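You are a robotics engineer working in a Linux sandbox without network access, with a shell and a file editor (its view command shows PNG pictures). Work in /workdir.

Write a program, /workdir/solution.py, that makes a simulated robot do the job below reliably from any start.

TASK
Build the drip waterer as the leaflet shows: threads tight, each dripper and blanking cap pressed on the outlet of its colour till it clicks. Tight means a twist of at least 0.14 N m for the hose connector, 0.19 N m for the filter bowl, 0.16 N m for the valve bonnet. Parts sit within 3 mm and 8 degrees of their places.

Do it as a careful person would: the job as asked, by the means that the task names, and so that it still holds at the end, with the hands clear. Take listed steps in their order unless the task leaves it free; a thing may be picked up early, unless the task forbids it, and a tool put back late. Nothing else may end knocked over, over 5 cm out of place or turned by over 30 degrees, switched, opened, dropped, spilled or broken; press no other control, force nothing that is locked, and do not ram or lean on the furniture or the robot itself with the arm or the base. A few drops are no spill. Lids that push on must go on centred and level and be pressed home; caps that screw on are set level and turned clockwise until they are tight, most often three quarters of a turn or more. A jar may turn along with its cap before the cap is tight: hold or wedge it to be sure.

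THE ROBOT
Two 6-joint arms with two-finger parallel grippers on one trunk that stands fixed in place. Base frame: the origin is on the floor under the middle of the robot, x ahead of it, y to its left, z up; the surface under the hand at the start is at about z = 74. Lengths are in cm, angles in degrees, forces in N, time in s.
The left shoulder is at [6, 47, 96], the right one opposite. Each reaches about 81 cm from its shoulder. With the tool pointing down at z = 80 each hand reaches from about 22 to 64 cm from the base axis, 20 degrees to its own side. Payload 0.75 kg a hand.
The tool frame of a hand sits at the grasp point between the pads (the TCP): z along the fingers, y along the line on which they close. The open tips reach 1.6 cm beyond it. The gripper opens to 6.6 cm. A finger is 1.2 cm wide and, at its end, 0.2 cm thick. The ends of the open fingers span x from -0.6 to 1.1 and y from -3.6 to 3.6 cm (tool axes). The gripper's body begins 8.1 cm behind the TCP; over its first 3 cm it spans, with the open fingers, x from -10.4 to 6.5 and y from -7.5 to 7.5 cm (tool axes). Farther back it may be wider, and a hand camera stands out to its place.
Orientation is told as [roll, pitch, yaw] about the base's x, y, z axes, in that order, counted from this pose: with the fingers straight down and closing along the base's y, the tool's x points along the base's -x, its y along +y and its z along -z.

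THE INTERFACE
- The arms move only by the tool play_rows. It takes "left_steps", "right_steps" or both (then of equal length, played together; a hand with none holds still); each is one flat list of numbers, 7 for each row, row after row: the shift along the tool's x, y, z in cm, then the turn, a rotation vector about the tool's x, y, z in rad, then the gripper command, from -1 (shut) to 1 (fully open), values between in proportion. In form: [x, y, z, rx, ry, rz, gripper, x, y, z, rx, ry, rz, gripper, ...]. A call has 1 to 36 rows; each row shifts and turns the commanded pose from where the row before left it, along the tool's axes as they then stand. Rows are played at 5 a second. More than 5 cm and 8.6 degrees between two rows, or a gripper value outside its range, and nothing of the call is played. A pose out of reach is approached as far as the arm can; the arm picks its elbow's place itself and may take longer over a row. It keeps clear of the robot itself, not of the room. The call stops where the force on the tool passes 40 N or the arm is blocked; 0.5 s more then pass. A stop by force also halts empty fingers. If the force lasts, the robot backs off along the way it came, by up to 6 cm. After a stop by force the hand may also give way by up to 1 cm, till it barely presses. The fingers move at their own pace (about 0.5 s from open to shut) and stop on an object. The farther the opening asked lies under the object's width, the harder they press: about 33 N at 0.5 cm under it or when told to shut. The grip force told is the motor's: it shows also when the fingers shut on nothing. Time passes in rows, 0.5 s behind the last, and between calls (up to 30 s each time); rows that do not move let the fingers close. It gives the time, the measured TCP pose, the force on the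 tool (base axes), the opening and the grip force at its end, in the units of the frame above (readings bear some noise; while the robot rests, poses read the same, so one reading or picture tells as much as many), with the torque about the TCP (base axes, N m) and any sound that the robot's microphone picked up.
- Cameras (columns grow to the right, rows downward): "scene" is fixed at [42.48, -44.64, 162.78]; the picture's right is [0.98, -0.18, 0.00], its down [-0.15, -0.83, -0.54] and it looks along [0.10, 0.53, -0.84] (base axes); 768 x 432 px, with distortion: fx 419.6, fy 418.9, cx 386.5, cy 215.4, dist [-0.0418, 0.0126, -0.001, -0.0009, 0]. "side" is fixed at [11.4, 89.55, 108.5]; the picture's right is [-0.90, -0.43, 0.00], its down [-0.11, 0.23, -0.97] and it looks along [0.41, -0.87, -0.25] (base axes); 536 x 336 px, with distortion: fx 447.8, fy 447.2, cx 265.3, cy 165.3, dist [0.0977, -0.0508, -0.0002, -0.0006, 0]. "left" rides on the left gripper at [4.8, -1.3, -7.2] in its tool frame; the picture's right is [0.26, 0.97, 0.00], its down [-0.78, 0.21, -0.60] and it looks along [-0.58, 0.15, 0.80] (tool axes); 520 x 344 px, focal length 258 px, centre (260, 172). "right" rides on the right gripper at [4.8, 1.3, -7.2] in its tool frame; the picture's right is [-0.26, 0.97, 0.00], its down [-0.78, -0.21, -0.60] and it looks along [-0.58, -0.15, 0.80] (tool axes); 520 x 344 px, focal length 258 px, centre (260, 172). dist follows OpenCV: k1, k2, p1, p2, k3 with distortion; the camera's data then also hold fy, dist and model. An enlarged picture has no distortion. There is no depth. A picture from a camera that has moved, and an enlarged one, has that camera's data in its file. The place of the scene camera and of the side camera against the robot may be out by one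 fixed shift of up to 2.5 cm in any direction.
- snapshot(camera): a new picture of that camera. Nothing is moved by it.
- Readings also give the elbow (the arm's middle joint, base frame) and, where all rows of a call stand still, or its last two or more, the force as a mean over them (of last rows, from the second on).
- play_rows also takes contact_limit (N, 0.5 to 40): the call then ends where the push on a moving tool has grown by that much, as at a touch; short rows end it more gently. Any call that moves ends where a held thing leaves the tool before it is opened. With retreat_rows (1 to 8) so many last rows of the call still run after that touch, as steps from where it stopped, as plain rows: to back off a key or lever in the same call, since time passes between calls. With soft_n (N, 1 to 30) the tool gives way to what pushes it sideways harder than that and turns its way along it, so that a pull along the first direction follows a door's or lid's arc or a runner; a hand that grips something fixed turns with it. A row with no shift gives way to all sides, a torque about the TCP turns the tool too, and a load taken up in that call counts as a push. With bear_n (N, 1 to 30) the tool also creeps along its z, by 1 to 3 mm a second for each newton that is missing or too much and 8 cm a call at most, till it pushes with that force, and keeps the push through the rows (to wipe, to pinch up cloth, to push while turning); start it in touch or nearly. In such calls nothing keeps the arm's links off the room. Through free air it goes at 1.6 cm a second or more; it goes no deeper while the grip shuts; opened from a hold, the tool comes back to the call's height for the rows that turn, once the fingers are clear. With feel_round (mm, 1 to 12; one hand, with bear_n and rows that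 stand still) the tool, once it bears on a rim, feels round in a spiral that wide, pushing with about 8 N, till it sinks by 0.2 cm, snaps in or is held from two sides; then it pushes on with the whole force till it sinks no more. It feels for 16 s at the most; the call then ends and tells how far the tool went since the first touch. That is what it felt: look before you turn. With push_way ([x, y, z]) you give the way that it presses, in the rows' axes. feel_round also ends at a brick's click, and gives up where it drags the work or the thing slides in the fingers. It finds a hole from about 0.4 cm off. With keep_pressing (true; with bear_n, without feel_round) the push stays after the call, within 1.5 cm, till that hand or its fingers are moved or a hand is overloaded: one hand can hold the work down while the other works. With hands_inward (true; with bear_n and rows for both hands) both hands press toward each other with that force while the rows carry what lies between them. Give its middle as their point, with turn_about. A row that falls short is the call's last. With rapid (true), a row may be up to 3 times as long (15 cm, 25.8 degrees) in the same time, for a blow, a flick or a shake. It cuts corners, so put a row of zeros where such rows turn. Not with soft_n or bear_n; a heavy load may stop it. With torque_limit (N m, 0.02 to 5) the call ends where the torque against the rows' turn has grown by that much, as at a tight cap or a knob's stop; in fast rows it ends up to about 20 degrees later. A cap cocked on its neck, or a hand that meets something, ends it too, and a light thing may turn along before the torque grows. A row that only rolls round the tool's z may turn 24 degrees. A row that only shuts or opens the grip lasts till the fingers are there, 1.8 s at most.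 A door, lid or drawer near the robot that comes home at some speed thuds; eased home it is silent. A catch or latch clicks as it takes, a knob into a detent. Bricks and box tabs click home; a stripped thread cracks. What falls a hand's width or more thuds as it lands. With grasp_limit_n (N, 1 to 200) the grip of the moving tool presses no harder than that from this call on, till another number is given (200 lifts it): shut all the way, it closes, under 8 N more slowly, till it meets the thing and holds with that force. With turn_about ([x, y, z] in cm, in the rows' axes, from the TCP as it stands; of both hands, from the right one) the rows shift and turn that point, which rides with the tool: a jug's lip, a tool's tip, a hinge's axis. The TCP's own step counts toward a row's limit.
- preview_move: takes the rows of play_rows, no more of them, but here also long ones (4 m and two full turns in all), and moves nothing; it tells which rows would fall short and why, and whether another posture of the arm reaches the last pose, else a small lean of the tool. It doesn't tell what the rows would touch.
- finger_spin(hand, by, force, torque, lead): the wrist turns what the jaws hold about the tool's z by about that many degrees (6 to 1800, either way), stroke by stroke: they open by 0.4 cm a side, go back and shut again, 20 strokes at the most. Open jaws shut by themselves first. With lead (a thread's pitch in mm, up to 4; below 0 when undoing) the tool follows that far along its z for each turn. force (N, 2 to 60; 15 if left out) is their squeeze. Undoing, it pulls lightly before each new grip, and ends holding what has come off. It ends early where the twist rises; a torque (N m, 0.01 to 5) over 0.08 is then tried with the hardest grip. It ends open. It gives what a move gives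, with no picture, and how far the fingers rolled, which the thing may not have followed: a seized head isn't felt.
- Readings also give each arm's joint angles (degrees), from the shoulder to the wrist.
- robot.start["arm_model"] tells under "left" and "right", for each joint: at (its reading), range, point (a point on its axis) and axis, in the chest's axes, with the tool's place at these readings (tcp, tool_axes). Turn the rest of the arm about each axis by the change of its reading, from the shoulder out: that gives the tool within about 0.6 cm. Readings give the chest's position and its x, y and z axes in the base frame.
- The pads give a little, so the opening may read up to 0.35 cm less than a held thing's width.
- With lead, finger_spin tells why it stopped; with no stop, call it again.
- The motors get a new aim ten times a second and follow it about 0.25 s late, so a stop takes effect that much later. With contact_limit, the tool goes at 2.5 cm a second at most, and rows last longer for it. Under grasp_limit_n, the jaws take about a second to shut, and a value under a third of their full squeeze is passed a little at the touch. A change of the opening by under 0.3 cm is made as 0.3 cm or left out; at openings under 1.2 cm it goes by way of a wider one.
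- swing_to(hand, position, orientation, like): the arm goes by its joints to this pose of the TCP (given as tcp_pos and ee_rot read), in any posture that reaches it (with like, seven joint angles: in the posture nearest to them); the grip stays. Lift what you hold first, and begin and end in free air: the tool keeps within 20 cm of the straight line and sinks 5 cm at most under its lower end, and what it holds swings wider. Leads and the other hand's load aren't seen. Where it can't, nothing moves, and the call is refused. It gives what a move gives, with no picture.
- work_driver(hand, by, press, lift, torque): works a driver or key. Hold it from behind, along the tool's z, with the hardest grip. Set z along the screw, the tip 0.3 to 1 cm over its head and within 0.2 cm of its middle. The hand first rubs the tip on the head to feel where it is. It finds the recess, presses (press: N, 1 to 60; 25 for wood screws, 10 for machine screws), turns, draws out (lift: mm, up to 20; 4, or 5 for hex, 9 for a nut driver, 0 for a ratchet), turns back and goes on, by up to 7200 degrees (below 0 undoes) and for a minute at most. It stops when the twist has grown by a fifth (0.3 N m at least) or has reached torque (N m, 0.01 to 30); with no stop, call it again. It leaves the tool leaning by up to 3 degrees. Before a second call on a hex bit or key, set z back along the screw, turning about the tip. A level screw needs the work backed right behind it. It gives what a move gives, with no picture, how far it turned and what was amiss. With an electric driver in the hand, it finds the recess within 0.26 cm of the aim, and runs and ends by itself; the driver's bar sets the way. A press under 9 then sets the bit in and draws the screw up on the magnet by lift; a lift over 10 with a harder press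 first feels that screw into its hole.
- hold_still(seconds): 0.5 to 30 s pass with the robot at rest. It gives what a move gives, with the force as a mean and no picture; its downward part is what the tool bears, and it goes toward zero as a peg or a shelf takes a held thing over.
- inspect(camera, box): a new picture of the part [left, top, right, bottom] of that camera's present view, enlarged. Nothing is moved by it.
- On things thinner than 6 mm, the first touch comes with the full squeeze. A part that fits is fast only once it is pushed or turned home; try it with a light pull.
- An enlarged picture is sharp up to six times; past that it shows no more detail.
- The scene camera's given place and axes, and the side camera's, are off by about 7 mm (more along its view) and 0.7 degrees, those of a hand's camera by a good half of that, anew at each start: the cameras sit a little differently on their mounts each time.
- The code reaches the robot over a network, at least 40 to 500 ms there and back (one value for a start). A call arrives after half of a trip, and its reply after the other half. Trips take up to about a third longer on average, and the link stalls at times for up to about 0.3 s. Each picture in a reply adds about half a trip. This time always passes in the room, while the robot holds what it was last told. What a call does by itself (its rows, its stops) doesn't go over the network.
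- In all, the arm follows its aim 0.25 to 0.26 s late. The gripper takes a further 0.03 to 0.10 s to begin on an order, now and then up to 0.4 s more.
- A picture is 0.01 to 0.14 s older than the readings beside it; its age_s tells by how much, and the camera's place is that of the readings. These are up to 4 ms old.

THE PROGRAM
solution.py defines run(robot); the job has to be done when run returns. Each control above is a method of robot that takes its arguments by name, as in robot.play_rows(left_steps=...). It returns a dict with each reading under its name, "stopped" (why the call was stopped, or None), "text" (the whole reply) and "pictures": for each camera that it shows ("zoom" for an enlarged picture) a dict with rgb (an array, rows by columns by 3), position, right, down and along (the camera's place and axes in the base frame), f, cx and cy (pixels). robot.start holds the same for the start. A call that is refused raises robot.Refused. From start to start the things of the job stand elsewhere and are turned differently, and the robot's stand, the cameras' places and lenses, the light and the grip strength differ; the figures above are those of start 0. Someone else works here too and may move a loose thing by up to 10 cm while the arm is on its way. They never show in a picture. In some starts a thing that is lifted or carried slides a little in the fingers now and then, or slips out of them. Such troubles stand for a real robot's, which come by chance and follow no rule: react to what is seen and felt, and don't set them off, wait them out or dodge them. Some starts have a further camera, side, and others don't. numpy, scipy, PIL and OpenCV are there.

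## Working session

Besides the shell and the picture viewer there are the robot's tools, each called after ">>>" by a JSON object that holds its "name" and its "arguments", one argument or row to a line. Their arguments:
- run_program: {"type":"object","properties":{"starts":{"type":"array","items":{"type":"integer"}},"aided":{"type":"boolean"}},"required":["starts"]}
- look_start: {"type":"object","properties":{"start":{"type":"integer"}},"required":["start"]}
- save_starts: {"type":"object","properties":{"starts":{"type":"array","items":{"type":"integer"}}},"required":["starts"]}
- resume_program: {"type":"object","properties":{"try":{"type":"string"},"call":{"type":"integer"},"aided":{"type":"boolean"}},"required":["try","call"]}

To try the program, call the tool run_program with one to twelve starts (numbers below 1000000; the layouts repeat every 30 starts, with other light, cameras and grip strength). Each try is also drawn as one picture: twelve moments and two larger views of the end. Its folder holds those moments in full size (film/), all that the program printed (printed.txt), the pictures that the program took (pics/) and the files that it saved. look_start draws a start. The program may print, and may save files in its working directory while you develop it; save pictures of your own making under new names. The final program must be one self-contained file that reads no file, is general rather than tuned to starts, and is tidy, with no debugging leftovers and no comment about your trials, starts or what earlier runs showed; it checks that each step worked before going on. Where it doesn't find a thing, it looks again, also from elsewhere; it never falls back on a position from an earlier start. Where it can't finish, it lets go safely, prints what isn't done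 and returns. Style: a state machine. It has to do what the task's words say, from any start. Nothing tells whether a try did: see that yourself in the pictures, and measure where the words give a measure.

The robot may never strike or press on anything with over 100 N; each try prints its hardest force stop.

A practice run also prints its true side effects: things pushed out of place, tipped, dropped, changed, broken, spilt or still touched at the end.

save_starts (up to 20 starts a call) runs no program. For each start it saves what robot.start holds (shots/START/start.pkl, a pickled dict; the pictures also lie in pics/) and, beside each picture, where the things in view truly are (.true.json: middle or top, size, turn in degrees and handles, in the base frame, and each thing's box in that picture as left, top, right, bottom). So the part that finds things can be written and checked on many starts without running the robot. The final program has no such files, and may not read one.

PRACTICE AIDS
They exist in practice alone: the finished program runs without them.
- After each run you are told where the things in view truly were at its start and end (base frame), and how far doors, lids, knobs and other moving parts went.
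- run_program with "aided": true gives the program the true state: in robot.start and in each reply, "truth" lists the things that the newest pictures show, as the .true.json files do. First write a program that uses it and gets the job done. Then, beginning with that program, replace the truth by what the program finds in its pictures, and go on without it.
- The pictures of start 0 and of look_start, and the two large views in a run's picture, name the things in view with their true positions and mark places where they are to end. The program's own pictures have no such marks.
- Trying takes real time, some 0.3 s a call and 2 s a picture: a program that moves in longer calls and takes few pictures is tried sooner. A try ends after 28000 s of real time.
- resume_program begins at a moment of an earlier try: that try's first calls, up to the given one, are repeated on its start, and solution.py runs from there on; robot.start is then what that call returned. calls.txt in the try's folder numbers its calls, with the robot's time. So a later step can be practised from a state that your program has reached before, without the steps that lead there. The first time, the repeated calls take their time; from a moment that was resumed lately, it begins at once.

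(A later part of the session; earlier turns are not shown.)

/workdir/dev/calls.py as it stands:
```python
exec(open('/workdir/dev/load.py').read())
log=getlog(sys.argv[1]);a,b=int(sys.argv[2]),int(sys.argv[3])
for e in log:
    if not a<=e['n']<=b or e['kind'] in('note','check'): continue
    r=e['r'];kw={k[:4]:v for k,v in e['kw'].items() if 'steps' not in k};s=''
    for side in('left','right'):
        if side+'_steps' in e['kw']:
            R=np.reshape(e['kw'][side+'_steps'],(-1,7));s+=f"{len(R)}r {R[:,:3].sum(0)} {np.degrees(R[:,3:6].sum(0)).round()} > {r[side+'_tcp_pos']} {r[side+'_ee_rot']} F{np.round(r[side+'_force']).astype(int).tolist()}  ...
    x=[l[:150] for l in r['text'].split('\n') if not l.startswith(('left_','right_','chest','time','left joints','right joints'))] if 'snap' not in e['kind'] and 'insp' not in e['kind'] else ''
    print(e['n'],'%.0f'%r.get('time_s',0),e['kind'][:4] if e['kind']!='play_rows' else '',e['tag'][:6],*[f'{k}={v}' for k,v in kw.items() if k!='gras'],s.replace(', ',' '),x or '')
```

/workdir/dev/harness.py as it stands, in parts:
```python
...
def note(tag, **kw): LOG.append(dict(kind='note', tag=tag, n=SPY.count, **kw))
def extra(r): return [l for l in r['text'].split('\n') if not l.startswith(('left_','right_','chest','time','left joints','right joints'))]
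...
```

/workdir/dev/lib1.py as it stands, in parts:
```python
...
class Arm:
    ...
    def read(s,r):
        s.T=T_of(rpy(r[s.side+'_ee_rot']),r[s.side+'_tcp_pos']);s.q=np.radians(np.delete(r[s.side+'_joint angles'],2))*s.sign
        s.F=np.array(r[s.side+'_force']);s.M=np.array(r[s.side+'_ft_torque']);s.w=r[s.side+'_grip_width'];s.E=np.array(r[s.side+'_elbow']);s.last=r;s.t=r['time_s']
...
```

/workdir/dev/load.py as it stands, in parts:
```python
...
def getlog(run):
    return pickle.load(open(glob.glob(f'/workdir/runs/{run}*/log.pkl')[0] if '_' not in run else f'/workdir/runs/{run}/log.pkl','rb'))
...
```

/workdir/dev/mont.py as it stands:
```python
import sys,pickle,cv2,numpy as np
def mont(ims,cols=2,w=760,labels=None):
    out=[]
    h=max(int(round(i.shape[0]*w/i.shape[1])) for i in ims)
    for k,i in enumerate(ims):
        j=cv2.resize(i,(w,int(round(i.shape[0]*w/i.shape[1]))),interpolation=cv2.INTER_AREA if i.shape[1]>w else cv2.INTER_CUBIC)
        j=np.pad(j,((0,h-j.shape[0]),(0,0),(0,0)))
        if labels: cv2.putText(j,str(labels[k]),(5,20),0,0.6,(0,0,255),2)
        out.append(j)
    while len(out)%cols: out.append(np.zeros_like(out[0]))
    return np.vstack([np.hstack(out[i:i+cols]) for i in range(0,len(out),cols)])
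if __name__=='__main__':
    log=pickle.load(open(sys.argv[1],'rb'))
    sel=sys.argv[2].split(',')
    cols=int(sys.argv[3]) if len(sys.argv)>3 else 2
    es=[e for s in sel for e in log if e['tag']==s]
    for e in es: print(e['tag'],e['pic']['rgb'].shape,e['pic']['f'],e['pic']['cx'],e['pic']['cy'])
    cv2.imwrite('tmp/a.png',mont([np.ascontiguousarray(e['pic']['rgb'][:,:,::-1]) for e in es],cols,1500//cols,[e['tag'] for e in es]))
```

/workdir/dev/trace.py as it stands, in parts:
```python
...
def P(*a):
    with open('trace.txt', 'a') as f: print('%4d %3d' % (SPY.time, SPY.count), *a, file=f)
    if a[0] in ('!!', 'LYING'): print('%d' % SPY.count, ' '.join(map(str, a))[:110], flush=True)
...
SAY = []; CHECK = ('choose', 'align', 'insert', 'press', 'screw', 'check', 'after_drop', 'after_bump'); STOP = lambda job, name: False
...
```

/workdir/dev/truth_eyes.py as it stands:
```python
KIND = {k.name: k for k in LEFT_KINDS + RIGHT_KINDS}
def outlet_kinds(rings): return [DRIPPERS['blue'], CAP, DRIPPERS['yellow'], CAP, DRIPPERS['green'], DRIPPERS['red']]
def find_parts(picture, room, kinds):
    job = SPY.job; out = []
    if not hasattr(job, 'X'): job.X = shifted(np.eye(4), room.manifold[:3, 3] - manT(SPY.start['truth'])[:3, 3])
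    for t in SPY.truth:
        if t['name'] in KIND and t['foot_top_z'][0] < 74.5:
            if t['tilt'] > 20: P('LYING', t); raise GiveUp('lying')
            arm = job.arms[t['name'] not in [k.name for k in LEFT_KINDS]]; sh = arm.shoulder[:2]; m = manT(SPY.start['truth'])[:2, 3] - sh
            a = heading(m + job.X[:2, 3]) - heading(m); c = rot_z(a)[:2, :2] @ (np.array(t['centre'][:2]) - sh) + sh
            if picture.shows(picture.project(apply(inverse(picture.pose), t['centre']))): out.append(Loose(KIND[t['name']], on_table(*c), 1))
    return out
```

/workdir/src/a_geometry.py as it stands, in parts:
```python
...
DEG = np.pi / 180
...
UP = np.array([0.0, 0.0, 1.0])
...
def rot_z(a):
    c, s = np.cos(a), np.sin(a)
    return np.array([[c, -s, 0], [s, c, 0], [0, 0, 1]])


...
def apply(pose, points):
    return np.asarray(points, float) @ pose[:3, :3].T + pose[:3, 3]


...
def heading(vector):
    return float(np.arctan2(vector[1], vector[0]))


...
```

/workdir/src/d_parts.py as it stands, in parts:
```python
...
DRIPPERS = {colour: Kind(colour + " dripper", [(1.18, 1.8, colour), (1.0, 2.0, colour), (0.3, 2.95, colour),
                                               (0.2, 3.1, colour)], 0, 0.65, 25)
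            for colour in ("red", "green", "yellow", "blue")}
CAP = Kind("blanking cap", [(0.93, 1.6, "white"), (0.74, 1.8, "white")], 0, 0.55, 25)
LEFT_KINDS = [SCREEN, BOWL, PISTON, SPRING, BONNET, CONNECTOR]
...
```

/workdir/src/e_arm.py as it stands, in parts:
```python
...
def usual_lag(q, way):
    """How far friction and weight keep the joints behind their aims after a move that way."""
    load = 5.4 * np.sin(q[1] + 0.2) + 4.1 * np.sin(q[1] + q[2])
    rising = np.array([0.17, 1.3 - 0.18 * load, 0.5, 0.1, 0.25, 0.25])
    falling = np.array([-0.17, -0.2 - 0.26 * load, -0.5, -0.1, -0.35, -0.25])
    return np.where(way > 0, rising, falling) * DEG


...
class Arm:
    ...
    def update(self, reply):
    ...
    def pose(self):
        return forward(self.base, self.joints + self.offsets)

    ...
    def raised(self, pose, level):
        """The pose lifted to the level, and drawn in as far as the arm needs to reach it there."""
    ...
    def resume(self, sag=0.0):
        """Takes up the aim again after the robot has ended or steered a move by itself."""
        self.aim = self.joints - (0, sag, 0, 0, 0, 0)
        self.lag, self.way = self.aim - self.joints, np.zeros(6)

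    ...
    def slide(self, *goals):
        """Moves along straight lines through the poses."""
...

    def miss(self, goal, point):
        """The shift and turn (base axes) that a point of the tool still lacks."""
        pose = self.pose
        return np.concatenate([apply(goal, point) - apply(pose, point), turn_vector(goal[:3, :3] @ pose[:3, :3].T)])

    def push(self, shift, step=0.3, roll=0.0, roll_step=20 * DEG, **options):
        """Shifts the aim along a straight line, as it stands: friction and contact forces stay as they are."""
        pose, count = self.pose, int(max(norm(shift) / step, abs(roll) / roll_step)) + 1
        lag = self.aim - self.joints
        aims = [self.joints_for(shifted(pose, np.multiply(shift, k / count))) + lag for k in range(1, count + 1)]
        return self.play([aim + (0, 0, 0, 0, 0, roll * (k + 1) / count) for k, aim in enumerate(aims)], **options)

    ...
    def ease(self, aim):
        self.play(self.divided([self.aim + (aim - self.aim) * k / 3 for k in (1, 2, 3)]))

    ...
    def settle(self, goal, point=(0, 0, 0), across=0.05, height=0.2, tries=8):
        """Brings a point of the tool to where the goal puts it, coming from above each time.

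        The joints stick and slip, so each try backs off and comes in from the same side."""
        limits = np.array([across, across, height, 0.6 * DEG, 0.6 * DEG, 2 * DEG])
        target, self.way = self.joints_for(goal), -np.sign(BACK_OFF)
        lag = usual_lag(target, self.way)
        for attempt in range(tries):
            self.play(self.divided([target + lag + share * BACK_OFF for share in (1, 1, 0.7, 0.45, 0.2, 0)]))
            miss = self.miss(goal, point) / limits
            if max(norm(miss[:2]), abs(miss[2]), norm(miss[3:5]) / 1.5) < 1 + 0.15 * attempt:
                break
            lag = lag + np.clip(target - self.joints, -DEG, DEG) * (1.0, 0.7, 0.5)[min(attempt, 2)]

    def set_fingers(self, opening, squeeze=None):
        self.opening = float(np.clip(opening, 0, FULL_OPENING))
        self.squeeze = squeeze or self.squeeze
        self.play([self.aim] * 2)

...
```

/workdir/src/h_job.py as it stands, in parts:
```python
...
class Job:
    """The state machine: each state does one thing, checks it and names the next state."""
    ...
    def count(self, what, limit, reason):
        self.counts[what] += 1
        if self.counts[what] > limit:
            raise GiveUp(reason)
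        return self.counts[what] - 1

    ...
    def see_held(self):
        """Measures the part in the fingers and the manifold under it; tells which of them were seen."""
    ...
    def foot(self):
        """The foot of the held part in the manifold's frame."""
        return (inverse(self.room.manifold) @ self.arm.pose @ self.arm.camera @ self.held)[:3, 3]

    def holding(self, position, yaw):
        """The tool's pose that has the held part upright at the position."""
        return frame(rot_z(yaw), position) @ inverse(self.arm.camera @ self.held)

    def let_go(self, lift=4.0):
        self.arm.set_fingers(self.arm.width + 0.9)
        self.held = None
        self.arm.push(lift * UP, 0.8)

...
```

View /workdir/tmp/a.png

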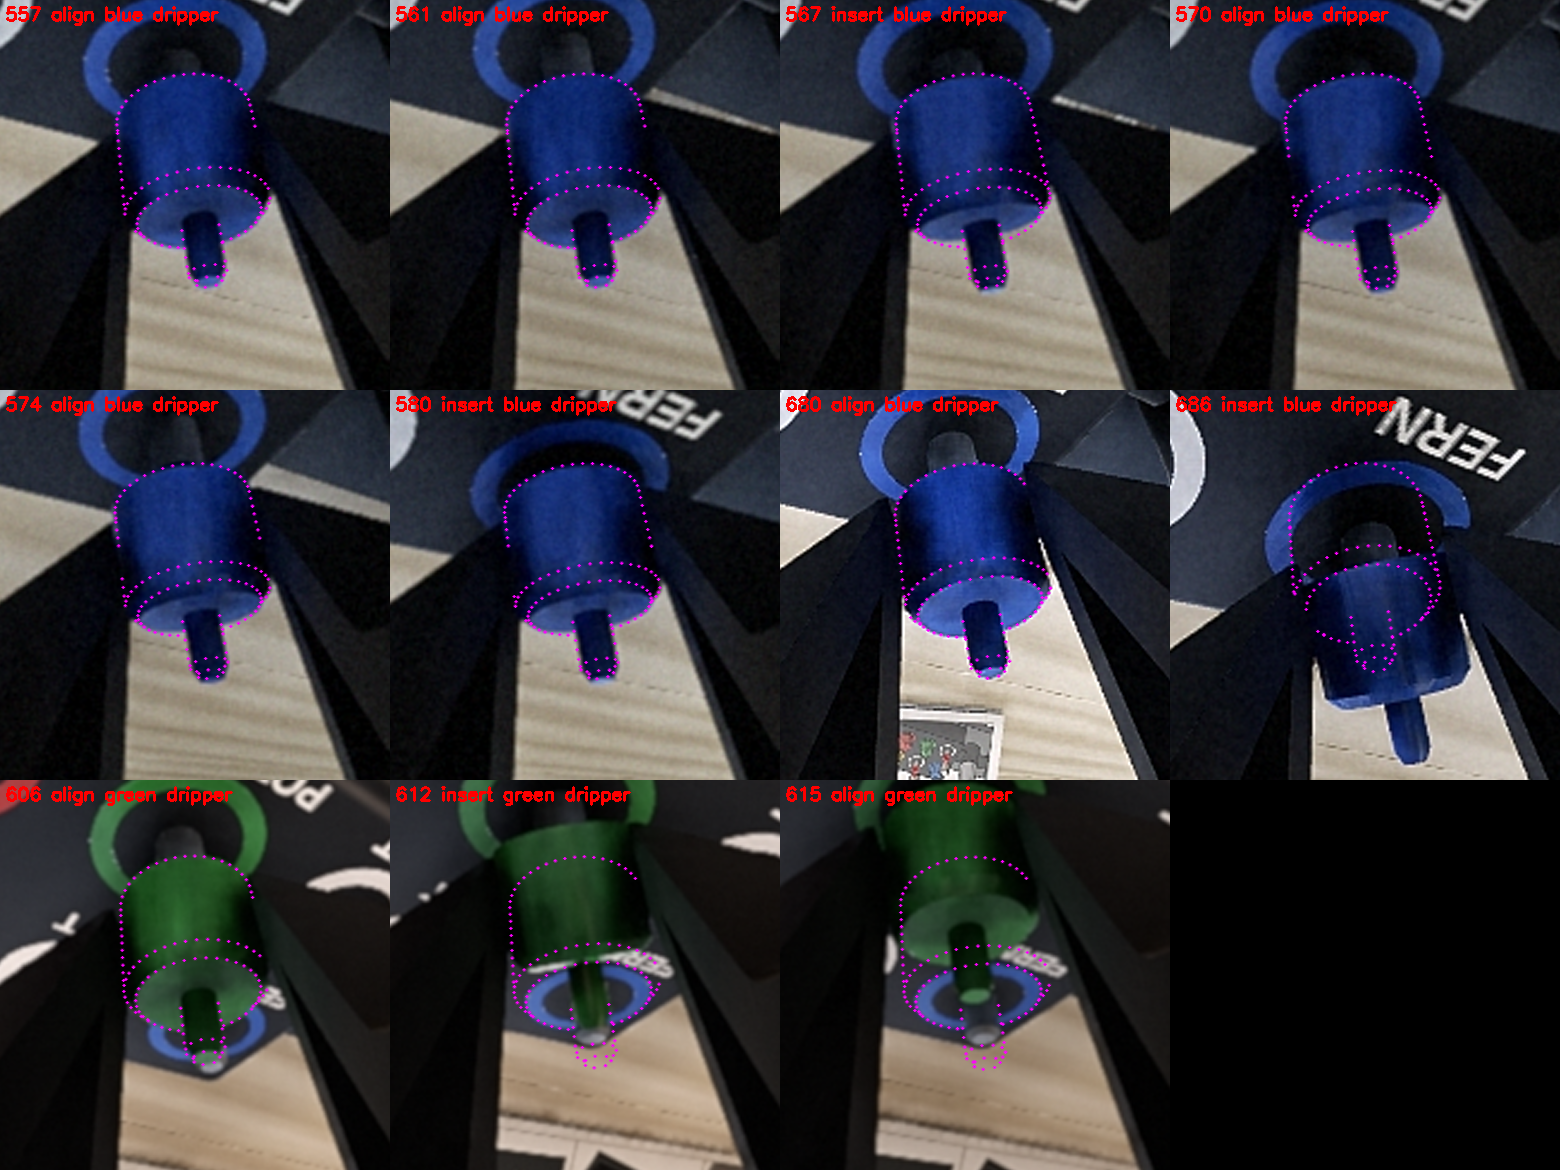

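```bash
cd /workdir; python3 dev/calls.py 021_start2 559 588 | grep -v snap; echo; python3 dev/calls.py 021_start2 693 714 | grep -v " snap "; echo; python3 dev/calls.py 021_start26 679 686| grep -v " snap "; echo; python3 dev/calls.py 021_start5 605 613| grep -v " snap "
```

```text
559 837  align  6r [-0.07 -0.14 -0.3 ] [ 0. -0.  0.] > [45.1 5.21 83.12] [-3.4 -25.2 55.5] F[-2 -3 3] M-0.01 w2.28 g23 
560 837  align  1r [0. 0. 0.] [0. 0. 0.] > [45.12 5.19 83.09] [-3.5 -25.2 55.5] F[-2 -3 2] M-0.03 w2.28 g23 
562 840  insert 8r [0.78 0.13 1.61] [-0. -0. -0.] > [45.25 5.31 82.37] [-3.5 -25.7 55.4] F[-2 -4 11] M-0.04 w2.3 g22 
563 841  insert 1r [0.09 0.01 0.18] [-0. -0. -0.] > [45.28 5.35 82.34] [-3.5 -26.0 55.4] F[-1 0 11] M-0.03 w2.3 g23 
564 842  insert 1r [0.09 0.01 0.18] [-0. -0. -0.] > [45.3 5.39 82.31] [-3.5 -26.1 55.4] F[-5 -6 12] M-0.03 w2.3 g23 
565 842  insert 1r [0.09 0.01 0.18] [-0. -0. -0.] > [45.34 5.44 82.26] [-3.5 -26.3 55.4] F[-4 -6 13] M-0.03 w2.3 g22 
566 843  insert 1r [0. 0. 0.] [0. 0. 0.] > [45.35 5.49 82.22] [-3.5 -26.5 55.4] F[0 0 13] M0.02 w2.3 g22 
568 846  insert 11r [-1.42 -0.22 -2.74] [0. 0. 0.] > [45.12 5.23 82.24] [-3.5 -24.8 55.5] F[0 1 -6] M0.02 w2.28 g22 
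569 847  align  1r [0. 0. 0.] [0. 0. 0.] > [45.12 5.23 82.26] [-3.5 -24.8 55.4] F[0 2 -5] M0.03 w2.28 g22 
571 850  align  6r [0.87 0.14 0.64] [-1. -2. -0.] > [44.82 5.21 82.68] [-2.6 -27.5 55.5] F[2 5 3] M-0.04 w2.28 g22 
572 851  align  6r [-0.14 -0.2  -0.31] [ 0. -0. -0.] > [45.01 5.18 83.11] [-3.2 -28.1 55.8] F[-6 -6 2] M0.03 w2.28 g22 
573 852  align  1r [0. 0. 0.] [0. 0. 0.] > [45.04 5.13 82.98] [-3.3 -27.9 55.8] F[-6 -8 1] M0.03 w2.28 g22 
575 854  insert 7r [0.8  0.13 1.49] [-0. -0. -0.] > [45.05 5.19 81.63] [-3.3 -27.7 55.8] F[-1 0 4] M-0.01 w2.28 g22 
576 855  insert 1r [0.1  0.01 0.17] [-0. -0. -0.] > [45.06 5.19 81.61] [-3.3 -27.8 55.8] F[-3 -4 9] M0.02 w2.28 g22 
577 856  insert 1r [0.1  0.01 0.17] [-0. -0. -0.] > [45.07 5.19 81.61] [-3.3 -27.8 55.8] F[-6 -5 11] M0.0 w2.28 g23 
578 857  insert 1r [0.1  0.01 0.17] [-0. -0. -0.] > [45.07 5.2 81.6] [-3.3 -27.8 55.8] F[-6 -8 14] M-0.01 w2.28 g22 
579 858  insert 1r [0. 0. 0.] [0. 0. 0.] > [45.07 5.2 81.6] [-3.3 -27.9 55.8] F[-6 -8 13] M-0.02 w2.28 g22 
581 859  press  2r [0. 0. 0.] [0. 0. 0.] > [45.08 5.21 81.59] [-3.3 -27.9 55.8] F[-5 -6 17] M-0.02 w2.27 g32 
582 860  press  3r [1.64 0.11 1.22] [-0.  2. -0.] > [45.07 5.18 81.53] [-3.0 -28.3 55.7] F[0 -1 20] M-0.03 w2.27 g32 
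583 862  press  3r [1.02 0.07 0.77] [-0.  2. -0.] > [45.07 5.17 81.54] [-3.2 -28.3 55.9] F[0 1 23] M-0.03 w2.27 g33 
584 863  press  3r [0.81 0.05 0.62] [-0.  1. -0.] > [45.08 5.16 81.53] [-3.2 -28.3 55.9] F[2 4 26] M-0.02 w2.27 g32 
586 865  press  3r [-4.19 -0.28 -3.33] [ 0. -6.  0.] > [44.96 5.13 81.27] [-3.2 -28.2 56.0] F[-11 -15 8] M-0.01 w2.27 g32 
587 866  press  2r [0. 0. 0.] [0. 0. 0.] > [45.11 5.02 81.24] [-3.2 -28.1 55.9] F[-10 -14 6] M0.04 w3.16 g0 
588 868  press  5r [-1.68 -0.26 -3.06] [0. 0. 0.] > [44.81 4.51 81.46] [-3.4 -25.5 55.5] F[-2 -3 -4] M0.03 w3.16 g0 

693 1006  align  1r [0. 0. 0.] [0. 0. 0.] > [41.77 -4.87 83.21] [-3.1 -0.1 51.1] F[-1 0 3] M-0.04 w2.31 g22 
695 1009  insert 8r [0.03 0.12 1.94] [-0. -0. -0.] > [41.93 -4.69 82.24] [-3.1 -0.9 51.2] F[0 2 10] M-0.06 w2.31 g22 
696 1010  insert 1r [0.01 0.01 0.2 ] [-0. -0. -0.] > [41.98 -4.65 82.16] [-3.1 -1.0 51.2] F[-3 -3 11] M-0.03 w2.31 g22 
697 1011  insert 1r [0.01 0.01 0.2 ] [-0. -0. -0.] > [42.02 -4.61 82.08] [-3.1 -1.2 51.2] F[1 2 13] M-0.05 w2.31 g22 
698 1011  insert 1r [0.01 0.01 0.2 ] [-0. -0. -0.] > [42.03 -4.62 81.96] [-3.1 -1.2 51.2] F[3 2 18] M-0.08 w2.3 g22 
699 1012  insert 1r [0. 0. 0.] [0. 0. 0.] > [42.03 -4.62 81.96] [-3.1 -1.2 51.2] F[2 4 18] M-0.05 w2.3 g22 
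701 1016  insert 11r [-0.12 -0.2  -3.08] [0. 0. 0.] > [41.77 -4.82 82.57] [-3.1 0.4 51.2] F[-2 -2 -1] M0.0 w2.3 g22 
702 1016  align  1r [0. 0. 0.] [0. 0. 0.] > [41.76 -4.84 82.59] [-3.1 0.5 51.2] F[-2 0 -2] M0.03 w2.3 g22 
704 1019  align  6r [0.37 0.1  1.14] [-1. -2. -0.] > [41.66 -4.83 82.6] [-2.4 -2.3 51.5] F[1 2 3] M-0.05 w2.3 g21 
705 1020  align  6r [-0.05 -0.17 -0.18] [ 0. -0.  0.] > [41.84 -4.76 82.84] [-2.5 -2.7 50.9] F[2 2 4] M-0.04 w2.3 g22 
706 1021  align  1r [0. 0. 0.] [0. 0. 0.] > [41.82 -4.75 82.74] [-2.5 -2.6 50.9] F[2 3 4] M-0.04 w2.3 g22 
708 1024  insert 7r [0.1  0.1  1.71] [-0. -0. -0.] > [41.95 -4.62 82.04] [-2.5 -3.3 51.0] F[-1 1 13] M-0.02 w2.3 g22 
709 1024  insert 1r [0.02 0.01 0.2 ] [-0. -0. -0.] > [41.98 -4.59 81.98] [-2.5 -3.5 51.0] F[1 2 14] M-0.02 w2.3 g22 
710 1025  insert 1r [0.02 0.01 0.2 ] [-0. -0. -0.] > [41.99 -4.58 81.96] [-2.5 -3.5 51.0] F[-1 -1 16] M-0.02 w2.3 g22 
711 1026  insert 1r [0.02 0.01 0.2 ] [-0. -0. -0.] > [42.04 -4.52 81.76] [-2.4 -3.7 51.0] F[-1 0 16] M-0.01 w2.32 g23 
712 1027  insert 1r [0. 0. 0.] [0. 0. 0.] > [42.04 -4.51 81.74] [-2.4 -3.7 51.0] F[-3 -2 18] M-0.03 w2.25 g20 
714 1030  insert 11r [-0.26 -0.18 -3.07] [0. 0. 0.] > [41.9 -4.64 82.22] [-2.4 -2.6 51.1] F[2 4 -5] M-0.02 w2.25 g20 

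679 1142  align  1r [0. 0. 0.] [0. 0. 0.] > [44.25 5.19 83.2] [-0.4 -25.3 53.0] F[-1 1 2] M0.01 w2.27 g23 
681 1145  insert 7r [0.69 0.02 1.44] [-0.  0. -0.] > [44.37 5.34 82.48] [-0.2 -25.8 53.0] F[-3 -1 8] M-0.01 w2.27 g23 
682 1146  insert 1r [0.09 0.   0.18] [-0.  0. -0.] > [44.41 5.39 82.33] [-0.2 -25.9 53.0] F[-6 -5 8] M0.03 w2.27 g23 
683 1147  insert 1r [0.09 0.   0.18] [-0.  0. -0.] > [44.41 5.45 82.25] [-0.2 -26.0 53.0] F[-2 -1 11] M-0.04 w2.27 g22 
684 1148  insert 1r [0.09 0.   0.18] [-0.  0. -0.] > [44.44 5.47 82.21] [-0.2 -26.2 53.0] F[1 3 14] M-0.07 w2.27 g23 
685 1149  insert 1r [0. 0. 0.] [0. 0. 0.] > [44.44 5.47 82.2] [-0.2 -26.2 53.0] F[1 3 14] M-0.01 w2.27 g23 

605 1146  align  1r [0. 0. 0.] [0. 0. 0.] > [40.38 -1.9 83.62] [0.8 -19.3 49.6] F[0 1 3] M-0.02 w2.3 g22 ['stops so far: 1']
607 1149  insert 7r [ 0.57 -0.03  1.61] [ 0. -0.  0.] > [40.63 -1.68 82.77] [0.9 -20.1 49.5] F[-3 -1 10] M0.03 w2.3 g22 ['stops so far: 1']
608 1150  insert 1r [ 0.07 -0.    0.19] [ 0. -0.  0.] > [40.65 -1.64 82.69] [0.9 -20.2 49.5] F[-2 -1 12] M0.0 w2.3 g22 ['stops so far: 1']
609 1152  insert 1r [ 0.07 -0.    0.19] [ 0. -0.  0.] > [40.66 -1.61 82.65] [0.9 -20.3 49.5] F[-4 -3 13] M0.04 w2.3 g22 ['stops so far: 1']
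610 1153  insert 1r [ 0.07 -0.    0.19] [ 0. -0.  0.] > [40.68 -1.57 82.58] [0.9 -20.4 49.5] F[-4 -5 14] M0.0 w2.3 g22 ['stops so far: 1']
611 1154  insert 1r [0. 0. 0.] [0. 0. 0.] > [40.69 -1.56 82.56] [0.9 -20.5 49.5] F[-4 -4 14] M-0.03 w2.3 g22 ['stops so far: 1']
613 1158  insert 11r [-1.1   0.05 -2.86] [-0.  0. -0.] > [40.26 -2.07 82.5] [0.8 -18.1 49.6] F[1 2 -6] M-0.01 w2.27 g21 ['stops so far: 1']
```

```bash
cd /workdir; python3 - <<'E'
def sub(f,a,b):
    s=open(f).read();assert s.count(a)==1,(f,a,s.count(a));open(f,'w').write(s.replace(a,b))
sub('src/e_arm.py','''    def miss(self, goal, point):''','''    def lift(self, height):
        self.way = np.zeros(6)
        self.slide(self.raised(self.pose, self.pose[2, 3] + height))

    def unload(self):
        """Stops pushing on whatever the tool touches."""
        self.ease(self.joints + (usual_lag(self.joints, 1) + usual_lag(self.joints, -1)) / 2)

    def miss(self, goal, point):''')
sub('src/e_arm.py','for share in (1, 1, 0.7, 0.45, 0.2, 0)]','for share in (1, 1, 0.7, 0.45, 0.25, 0.1, 0, 0, 0)]')
sub('src/d_parts.py','''(0.2, 3.1, colour)], 0, 0.65, 25)''','''(0.2, 3.1, colour)], 0, 0.65, 200)''')
sub('src/d_parts.py','''0, 0.55, 25)''','''0, 0.55, 200)''')
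sub('src/h_job.py','''        self.arm.set_fingers(self.arm.width + 0.9)
        self.held = None
        self.arm.push(lift * UP, 0.8)''','''        self.arm.unload()
        self.arm.set_fingers(self.arm.width + 0.9)
        self.held = None
        self.arm.lift(lift)''')
E
cat > tmp/exp_ins.py <<'E'
_ls = leaflet_steps
def leaflet_steps(k):
    s = [s for s in _ls(k) if s.stage >= 7]
    return [s[1 + int(SPY.start['right_tcp_pos'][0] * 100) % 3], s[4]]
def insert(self):
    arm, step = self.arm, self.step; rng = np.random.default_rng(1)
    aim = np.append(step.seat[:2], step.entry)
    for k in range(15):
        off = np.append(rng.uniform(-.22, .22, 2), 0.35)
        arm.settle(self.holding(apply(self.room.manifold, aim + off), heading(self.place[:, 0])), (arm.camera @ self.held)[:3, 3], across=0.15, height=0.15, tries=4)
        f = [self.foot() - aim]; self.see_held(); f.append(self.foot() - aim); F = [arm.force]
        for j in range(4):
            arm.push(-0.3 * UP, 0.16); f.append(self.foot() - aim); F.append(arm.force)
        H = self.grip @ arm.camera @ self.held
        note('try', f=np.array(f), F=np.array(F), k=step.kind.name, H=H, M=self.room.manifold, yaw=heading(self.place[:, 0]))
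        arm.lift(1.2 - f[-1][2]); SAY.clear()
    off = np.array([0.2, -0.15, 0.3])
    arm.settle(self.holding(apply(self.room.manifold, aim + off), heading(self.place[:, 0])), (arm.camera @ self.held)[:3, 3], across=0.15, height=0.15, tries=4)
    self.see_held(); P('feel from', self.foot() - aim)
    way = arm.reading[:3, :3].T @ -UP
    r = SPY.play_rows(right_steps=[0, 0, 0, 0, 0, 0, -1] * 3, bear_n=10, feel_round=4, push_way=way.tolist()); arm.update(r)
    P(extra(r), r['stopped'], r['time_s'], self.foot() - aim, arm.force); self.see_held(); P(self.foot() - aim, (self.grip @ arm.camera @ self.held)[:3, 2:].T)
    arm.resume(); arm.set_fingers(arm.width + .9); self.held = None; arm.lift(4)
    return self.check
Job.insert = insert
E
dev/build.sh dev/harness.py dev/truth_eyes.py dev/trace.py tmp/exp_ins.py
```

```text
1819 solution.py
```

>>> {"name": "run_program", "arguments": {
  "starts": [2,26,8,11],
  "aided": true
}}

```text
start 2: the program ran to its end; ended at 387 s after 282 calls; force stops 0; side effects: dw basil is still touched; picture: runs/022_start2/film.png
truly, at the start (base frame, cm): drip manifold middle [51.2, 9.6, 77.5], turned -89.0 degrees; filter screen middle [37.4, 35.7, 76.6], turned -84.0 degrees; valve piston middle [67.4, 31.6, 75.7], turned -56.0 degrees; valve spring middle [54.5, 41.6, 75.0], turned -55.0 degrees; filter bowl middle [52.9, 49.8, 77.1], turned -105.0 degrees; valve bonnet middle [65.1, 51.5, 76.5], turned -92.0 degrees; hose connector middle [46.9, 36.9, 76.1], turned -118.0 degrees; blue dripper middle [59.4, -22.1, 75.5], turned -108.0 degrees; yellow dripper middle [48.2, -13.4, 75.5], turned -118.0 degrees; green dripper middle [47.6, -28.2, 75.5], turned -120.0 degrees; red dripper middle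 [41.5, -11.4, 75.5], turned -67.0 degrees; blanking cap middle [55.8, -17.4, 74.9], turned -102.0 degrees; blanking cap middle [55.2, -31.1, 74.9], turned -73.0 degrees
truly, at the end (base frame, cm): drip manifold middle [48.0, 7.5, 77.5], turned -89.0 degrees; filter screen middle [37.4, 35.7, 76.6], turned -84.0 degrees; valve piston middle [67.4, 31.6, 75.7], turned -56.0 degrees; valve spring middle [54.5, 41.6, 75.0], turned -55.0 degrees; filter bowl middle [52.9, 49.8, 77.1], turned -105.0 degrees; valve bonnet middle [65.1, 51.5, 76.5], turned -92.0 degrees; hose connector middle [46.9, 36.9, 76.1], turned -118.0 degrees; blue dripper middle [59.4, -22.1, 75.5], turned -108.0 degrees; yellow dripper middle [50.8, -6.7, 81.4], turned -151.0 degrees; green dripper middle [47.6, -28.2, 75.5], turned -120.0 degrees; red dripper middle [41.5, -11.4, 75.5], turned -67.0 degrees; blanking cap middle [55.8, -17.4, 74.9], turned -102.0 degrees; blanking cap middle [55.2, -31.1, 74.9], turned -73.0 degrees; drip waterer leaflet middle [79.1, 1.7, 87.3], turned -104.0 degrees
Traceback (most recent call last):
  File "solution.py", line 1707, in run
    try: main(SPY)
         ~~~~^^^^^
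  File "solution.py", line 1793, in main
    else: job = SPY.job = Job(robot); job.run()
                                      ~~~~~~~^^
  File "solution.py", line 1242, in run
    state = state()
  File "solution.py", line 1816, in insert
    P(extra(r), r['stopped'], r['time_s'], self.foot() - aim, arm.force); self.see_held(); P(self.foot() - aim, (self.grip @ arm.camera @ self.held)[:3, 2:].T)
                                                                                           ~^^^^^^^^^^^^^^^^^^^^^^^^^^^^^^^^^^^^^^^^^^^^^^^^^^^^^^^^^^^^^^^^^^^
  File "solution.py", line 1741, in P
    if a[0] in ('!!', 'LYING'): print('%d' % SPY.count, ' '.join(map(str, a))[:110], flush=True)
       ^^^^^^^^^^^^^^^^^^^^^^^
ValueError: The truth value of an array with more than one element is ambiguous. Use a.any() or a.all()

start 26: the program ran to its end; ended at 520 s after 452 calls; force stops 0; side effects: none; picture: runs/022_start26/film.png
truly, at the start (base frame, cm): drip manifold middle [49.4, 15.0, 77.5], turned -86.0 degrees; filter screen middle [55.1, 40.6, 76.6], turned -98.0 degrees; valve piston middle [63.3, 40.8, 75.7], turned -96.0 degrees; valve spring middle [53.4, 50.9, 75.0], turned -125.0 degrees; filter bowl middle [40.2, 54.9, 77.1], turned -57.0 degrees; valve bonnet middle [68.5, 54.6, 76.5], turned -116.0 degrees; hose connector middle [36.2, 27.8, 76.1], turned -130.0 degrees; blue dripper middle [64.0, -14.6, 75.5], turned -129.0 degrees; yellow dripper middle [36.4, -4.5, 75.5], turned -71.0 degrees; green dripper middle [39.8, -14.6, 75.5], turned -73.0 degrees; red dripper middle [48.7, -12.0, 75.5], turned -92.0 degrees; blanking cap middle [56.8, -11.9, 74.9], turned -61.0 degrees; blanking cap middle [51.5, -20.6, 74.9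], turned -85.0 degrees
truly, at the end (base frame, cm): drip manifold middle [44.8, 12.5, 77.5], turned -84.0 degrees; filter screen middle [55.1, 40.6, 76.6], turned -98.0 degrees; valve piston middle [63.3, 40.8, 75.7], turned -96.0 degrees; valve spring middle [53.4, 50.9, 75.0], turned -125.0 degrees; filter bowl middle [40.2, 54.9, 77.1], turned -57.0 degrees; valve bonnet middle [68.5, 54.6, 76.5], turned -116.0 degrees; hose connector middle [35.3, 27.7, 76.1], turned -132.0 degrees; blue dripper middle [64.0, -14.6, 75.5], turned -129.0 degrees; yellow dripper middle [36.4, -4.5, 75.5], turned -71.0 degrees; green dripper middle [39.8, -14.6, 75.5], turned -73.0 degrees; red dripper middle [48.7, -12.0, 75.5], turned -92.0 degrees; blanking cap middle [56.8, -11.9, 74.9], turned -61.0 degrees; blanking cap middle [51.5, -20.6, 74.9], turned -85.0 degrees
448 !! approach green dripper GiveUp the parts can't be taken
Not finished: the parts can't be taken. Not done: green dripper, blanking cap.
left: 2 {'states': 148, 'surveys': 1, 'pulls': 1, 'approaches': 71}

start 8: the program ran to its end; ended at 667 s after 527 calls; force stops 0; side effects: none; picture: runs/022_start8/film.png
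truly, at the start (base frame, cm): drip manifold middle [56.4, 9.0, 77.5], turned -88.0 degrees; filter screen middle [63.2, 46.2, 76.6], turned -56.0 degrees; valve piston middle [54.9, 35.6, 75.7], turned -73.0 degrees; valve spring middle [45.7, 37.4, 75.0], turned -96.0 degrees; filter bowl middle [37.8, 50.1, 77.1], turned -92.0 degrees; valve bonnet middle [54.7, 53.9, 76.5], turned -115.0 degrees; hose connector middle [43.4, 30.5, 76.1], turned -119.0 degrees; blue dripper middle [44.1, -21.9, 75.5], turned -84.0 degrees; yellow dripper middle [39.2, -4.8, 75.5], turned -104.0 degrees; green dripper middle [52.0, -28.1, 75.5], turned -78.0 degrees; red dripper middle [61.9, -24.9, 75.5], turned -71.0 degrees; blanking cap middle [62.3, -14.7, 74.9], turned -109.0 degrees; blanking cap middle [57.4, -25.6, 74.9], turned -77.0 degrees
truly, at the end (base frame, cm): drip manifold middle [51.5, 3.7, 77.5], turned -74.0 degrees; filter screen middle [63.2, 46.2, 76.6], turned -56.0 degrees; valve piston middle [54.9, 35.6, 75.7], turned -73.0 degrees; valve spring middle [45.7, 37.4, 75.0], turned -96.0 degrees; filter bowl middle [37.8, 50.1, 77.1], turned -92.0 degrees; valve bonnet middle [54.7, 53.9, 76.5], turned -115.0 degrees; hose connector middle [43.4, 30.5, 76.1], turned -119.0 degrees; blue dripper middle [44.1, -21.9, 75.5], turned -84.0 degrees; yellow dripper middle [39.2, -4.8, 75.5], turned -104.0 degrees; green dripper middle [52.0, -28.1, 75.5], turned -78.0 degrees; red dripper middle [61.9, -24.9, 75.5], turned -71.0 degrees; blanking cap middle [62.3, -14.7, 74.9], turned -109.0 degrees; blanking cap middle [57.4, -25.6, 74.9], turned -77.0 degrees
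523 !! approach red dripper GiveUp the parts can't be taken
Not finished: the parts can't be taken. Not done: red dripper, blanking cap.
left: 2 {'states': 157, 'surveys': 1, 'pulls': 4, 'approaches': 71}

start 11: the program ran to its end; ended at 757 s after 529 calls; force stops 0; side effects: none; picture: runs/022_start11/film.png
truly, at the start (base frame, cm): drip manifold middle [58.0, 6.8, 77.5], turned -65.0 degrees; filter screen middle [63.2, 32.9, 76.6], turned -110.0 degrees; valve piston middle [56.2, 29.9, 75.7], turned -120.0 degrees; valve spring middle [51.3, 44.9, 75.0], turned -96.0 degrees; filter bowl middle [47.0, 51.4, 77.1], turned -69.0 degrees; valve bonnet middle [56.5, 53.6, 76.5], turned -81.0 degrees; hose connector middle [39.5, 33.1, 76.1], turned -94.0 degrees; blue dripper middle [66.1, -25.1, 75.5], turned -84.0 degrees; yellow dripper middle [47.1, -16.2, 75.5], turned -81.0 degrees; green dripper middle [61.0, -19.2, 75.5], turned -88.0 degrees; red dripper middle [59.0, -26.0, 75.5], turned -88.0 degrees; blanking cap middle [51.9, -16.3, 74.9], turned -52.0 degrees; blanking cap middle [54.1, -27.5, 74.9], turned -85.0 degrees
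truly, at the end (base frame, cm): drip manifold middle [48.3, 3.5, 77.5], turned -51.0 degrees; filter screen middle [63.2, 32.9, 76.6], turned -110.0 degrees; valve piston middle [56.2, 29.9, 75.7], turned -120.0 degrees; valve spring middle [51.3, 44.9, 75.0], turned -96.0 degrees; filter bowl middle [47.0, 51.4, 77.1], turned -69.0 degrees; valve bonnet middle [56.5, 53.6, 76.5], turned -81.0 degrees; hose connector middle [39.5, 33.1, 76.1], turned -94.0 degrees; blue dripper middle [66.1, -25.1, 75.5], turned -84.0 degrees; yellow dripper middle [47.1, -16.2, 75.5], turned -81.0 degrees; green dripper middle [61.0, -19.2, 75.5], turned -88.0 degrees; red dripper middle [59.0, -26.0, 75.5], turned -88.0 degrees; blanking cap middle [51.9, -16.3, 74.9], turned -52.0 degrees; blanking cap middle [54.1, -27.5, 74.9], turned -85.0 degrees
525 !! approach yellow dripper GiveUp the parts can't be taken
Not finished: the parts can't be taken. Not done: yellow dripper, blanking cap.
left: 2 {'states': 157, 'surveys': 1, 'pulls': 4, 'approaches': 71}
```

```bash
cd /workdir; cat > tmp/tries.py <<'E'
exec(open('/workdir/dev/load.py').read())
for run in sys.argv[1:]:
    log=getlog(run);last=None
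    for e in log:
        if e['kind']=='note' and e['tag']=='try':
            R=rot_z(heading(e['M'][:,0])-e['yaw']);f=e['f']@R.T
            if e['k']!=last: print(run,e['k']);last=e['k']
            print(' '.join('%5.2f %5.2f %5.2f |'%tuple(x) for x in f[1:]),'F%3d'%e['F'][-1][2],'IN' if f[-1][2]<-.42 else '  ','H',e['H'][:3,3],(e['H'][:2,2]/DEG).round(1))
E
python3 tmp/tries.py 022_start2; tail -n 3 runs/022_start2/trace.txt; grep -c . runs/022_start8/trace.txt; grep "pull\|reloc" runs/022_start8/trace.txt runs/022_start11/trace.txt | cut -c1-150
```

```text
022_start2 yellow dripper
 0.06 -0.08  0.33 |  0.04 -0.11  0.03 |  0.06 -0.08 -0.06 |  0.11 -0.07 -0.14 |  0.17 -0.06 -0.18 | F 11    H [ 0.03 -0.01 -0.05] [0.8 0.3]
 0.07 -0.11  0.17 |  0.11 -0.10  0.16 |  0.09 -0.15 -0.04 |  0.12 -0.15 -0.05 |  0.14 -0.14 -0.06 | F  9    H [-0.07 -0.01 -0.02] [5.7 0.4]
-0.07 -0.05  0.36 | -0.06 -0.07  0.07 |  0.00 -0.07 -0.11 |  0.00 -0.04 -0.16 |  0.05 -0.03 -0.20 | F 10    H [-0.16 -0.01  0.04] [8.4 0.5]
-0.07 -0.08  0.32 | -0.15 -0.10  0.17 | -0.09 -0.10 -0.08 | -0.13 -0.07 -0.53 | -0.12 -0.05 -0.82 | F  4 IN H [-0.22 -0.01  0.1 ] [9.7 0.4]
-0.07  0.04  0.11 | -0.07  0.02 -0.02 | -0.06  0.01 -0.03 | -0.01  0.02 -0.05 |  0.09  0.01 -0.10 | F 11    H [-0.14 -0.03  0.01] [8.  0.4]
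-0.15 -0.13  0.28 | -0.13 -0.16  0.10 | -0.08 -0.14 -0.00 | -0.07 -0.12 -0.03 |  0.06 -0.12 -0.09 | F 12    H [-0.22 -0.02  0.03] [11.5  0.6]
 0.06 -0.06  0.22 |  0.07 -0.09  0.10 |  0.05 -0.11  0.02 |  0.06 -0.11  0.01 |  0.17 -0.11 -0.05 | F 12    H [-0.33 -0.02  0.04] [15.9  0.6]
-0.05  0.02  0.28 | -0.07 -0.02  0.15 | -0.04 -0.04 -0.12 | -0.00 -0.06 -0.15 |  0.02 -0.05 -0.16 | F 12    H [-0.45 -0.05  0.12] [19.9  0.8]
 0.08  0.21  0.23 |  0.02  0.15  0.02 |  0.06  0.08  0.03 |  0.09  0.06  0.02 |  0.15  0.04 -0.03 | F 13    H [-0.51 -0.05  0.12] [22.5  0.7]
 0.02  0.15  0.29 | -0.05  0.08  0.09 | -0.04  0.08 -0.09 | -0.01  0.02 -0.12 |  0.05 -0.01 -0.13 | F 12    H [-0.59 -0.05  0.19] [25.1  0.6]
-0.15  0.03  0.24 | -0.25 -0.01 -0.03 | -0.24 -0.03 -0.25 | -0.22 -0.04 -0.56 | -0.25 -0.05 -0.84 | F  2 IN H [-0.64 -0.06  0.22] [26.3  0.4]
 0.19 -0.16  0.15 |  0.16 -0.21  0.05 |  0.27 -0.23  0.07 |  0.32 -0.25  0.07 |  0.42 -0.24  0.07 | F 10    H [-0.62 -0.07  0.16] [26.2  0.3]
 0.05 -0.32  0.29 | -0.08 -0.37  0.08 |  0.03 -0.37  0.06 |  0.15 -0.38  0.06 |  0.22 -0.38  0.06 | F  9    H [-0.62 -0.07  0.13] [26.7  0.3]
-0.08  0.10  0.23 | -0.14  0.02  0.01 | -0.12  0.00 -0.02 | -0.10 -0.00 -0.03 | -0.00 -0.00 -0.07 | F 12    H [-0.62 -0.08  0.1 ] [26.6  0.2]
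 0.28 -0.03  0.38 |  0.18 -0.11  0.10 |  0.25 -0.10  0.02 |  0.33 -0.12  0.03 |  0.46 -0.13  0.01 | F 10    H [-0.66 -0.09  0.1 ] [29.3  0.2]
 386 280 ['the right tool went since the first touch: [-0.79, -0.53, -0.2]', 'heard: snap'] None 386.1 [ 0.34 -0.55 -0.71] [ 7.3 19.3 12. ]
 386 282 [ 0.37 -0.61 -0.79] [[ 0.55  0.    0.84]
 [-0.75 -0.11  0.06]]
158
runs/022_start8/trace.txt: 105  66 choose > pull 
runs/022_start8/trace.txt: 137  83 pull > relocate  set3:0.04 m76/93 F0/19
runs/022_start8/trace.txt: 152  94 relocate > choose M [55.34  8.38] -84.7 lack 3.6 m187/209 m165/196 m156/173
runs/022_start8/trace.txt: 152  94 choose > pull 
runs/022_start8/trace.txt: 181 110 pull > relocate  set3:0.04 m93/109 F4/25
runs/022_start8/trace.txt: 195 121 relocate > choose M [54.21  7.83] -81.3 lack 2.9 m194/215 m139/168 m181/209
runs/022_start8/trace.txt: 195 121 choose > pull 
runs/022_start8/trace.txt: 219 135 pull > relocate  set1:0.04 m112/132 F0/16
runs/022_start8/trace.txt: 234 146 relocate > choose M [53.    7.21] -77.8 lack 2.2 m192/220 m141/166 m193/223
runs/022_start8/trace.txt: 234 146 choose > pull 
runs/022_start8/trace.txt: 259 161 pull > relocate  set2:0.04 m80/99 F6/16
runs/022_start8/trace.txt: 273 172 relocate > choose M [51.67  3.42] -74.0 lack -0.6 m202/223 m137/161 m195/224
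runs/022_start11/trace.txt: 119  69 choose > pull 
runs/022_start11/trace.txt: 152  85 pull > relocate  set2:0.09 m109/130 F3/16
runs/022_start11/trace.txt: 168  96 relocate > choose M [54.91  5.5 ] -60.7 lack 5.5 m169/220 m157/182 m178/217
runs/022_start11/trace.txt: 168  96 choose > pull 
runs/022_start11/trace.txt: 194 111 pull > relocate  set1:0.05 m102/121 F-1/14
runs/022_start11/trace.txt: 211 122 relocate > choose M [52.24  4.62] -57.0 lack 3.5 m177/223 m169/201 m179/210
runs/022_start11/trace.txt: 211 122 choose > pull 
runs/022_start11/trace.txt: 236 136 pull > relocate  set1:0.11 m125/144 F7/17
runs/022_start11/trace.txt: 252 147 relocate > choose M [51.51  4.26] -55.2 lack 3.0 m175/223 m160/195 m178/210
runs/022_start11/trace.txt: 252 147 choose > pull 
runs/022_start11/trace.txt: 283 164 pull > relocate  set2:0.13 m138/156 F5/23
runs/022_start11/trace.txt: 300 175 relocate > choose M [48.44  2.96] -50.9 lack 0.6 m174/222 m166/198 m180/210
```

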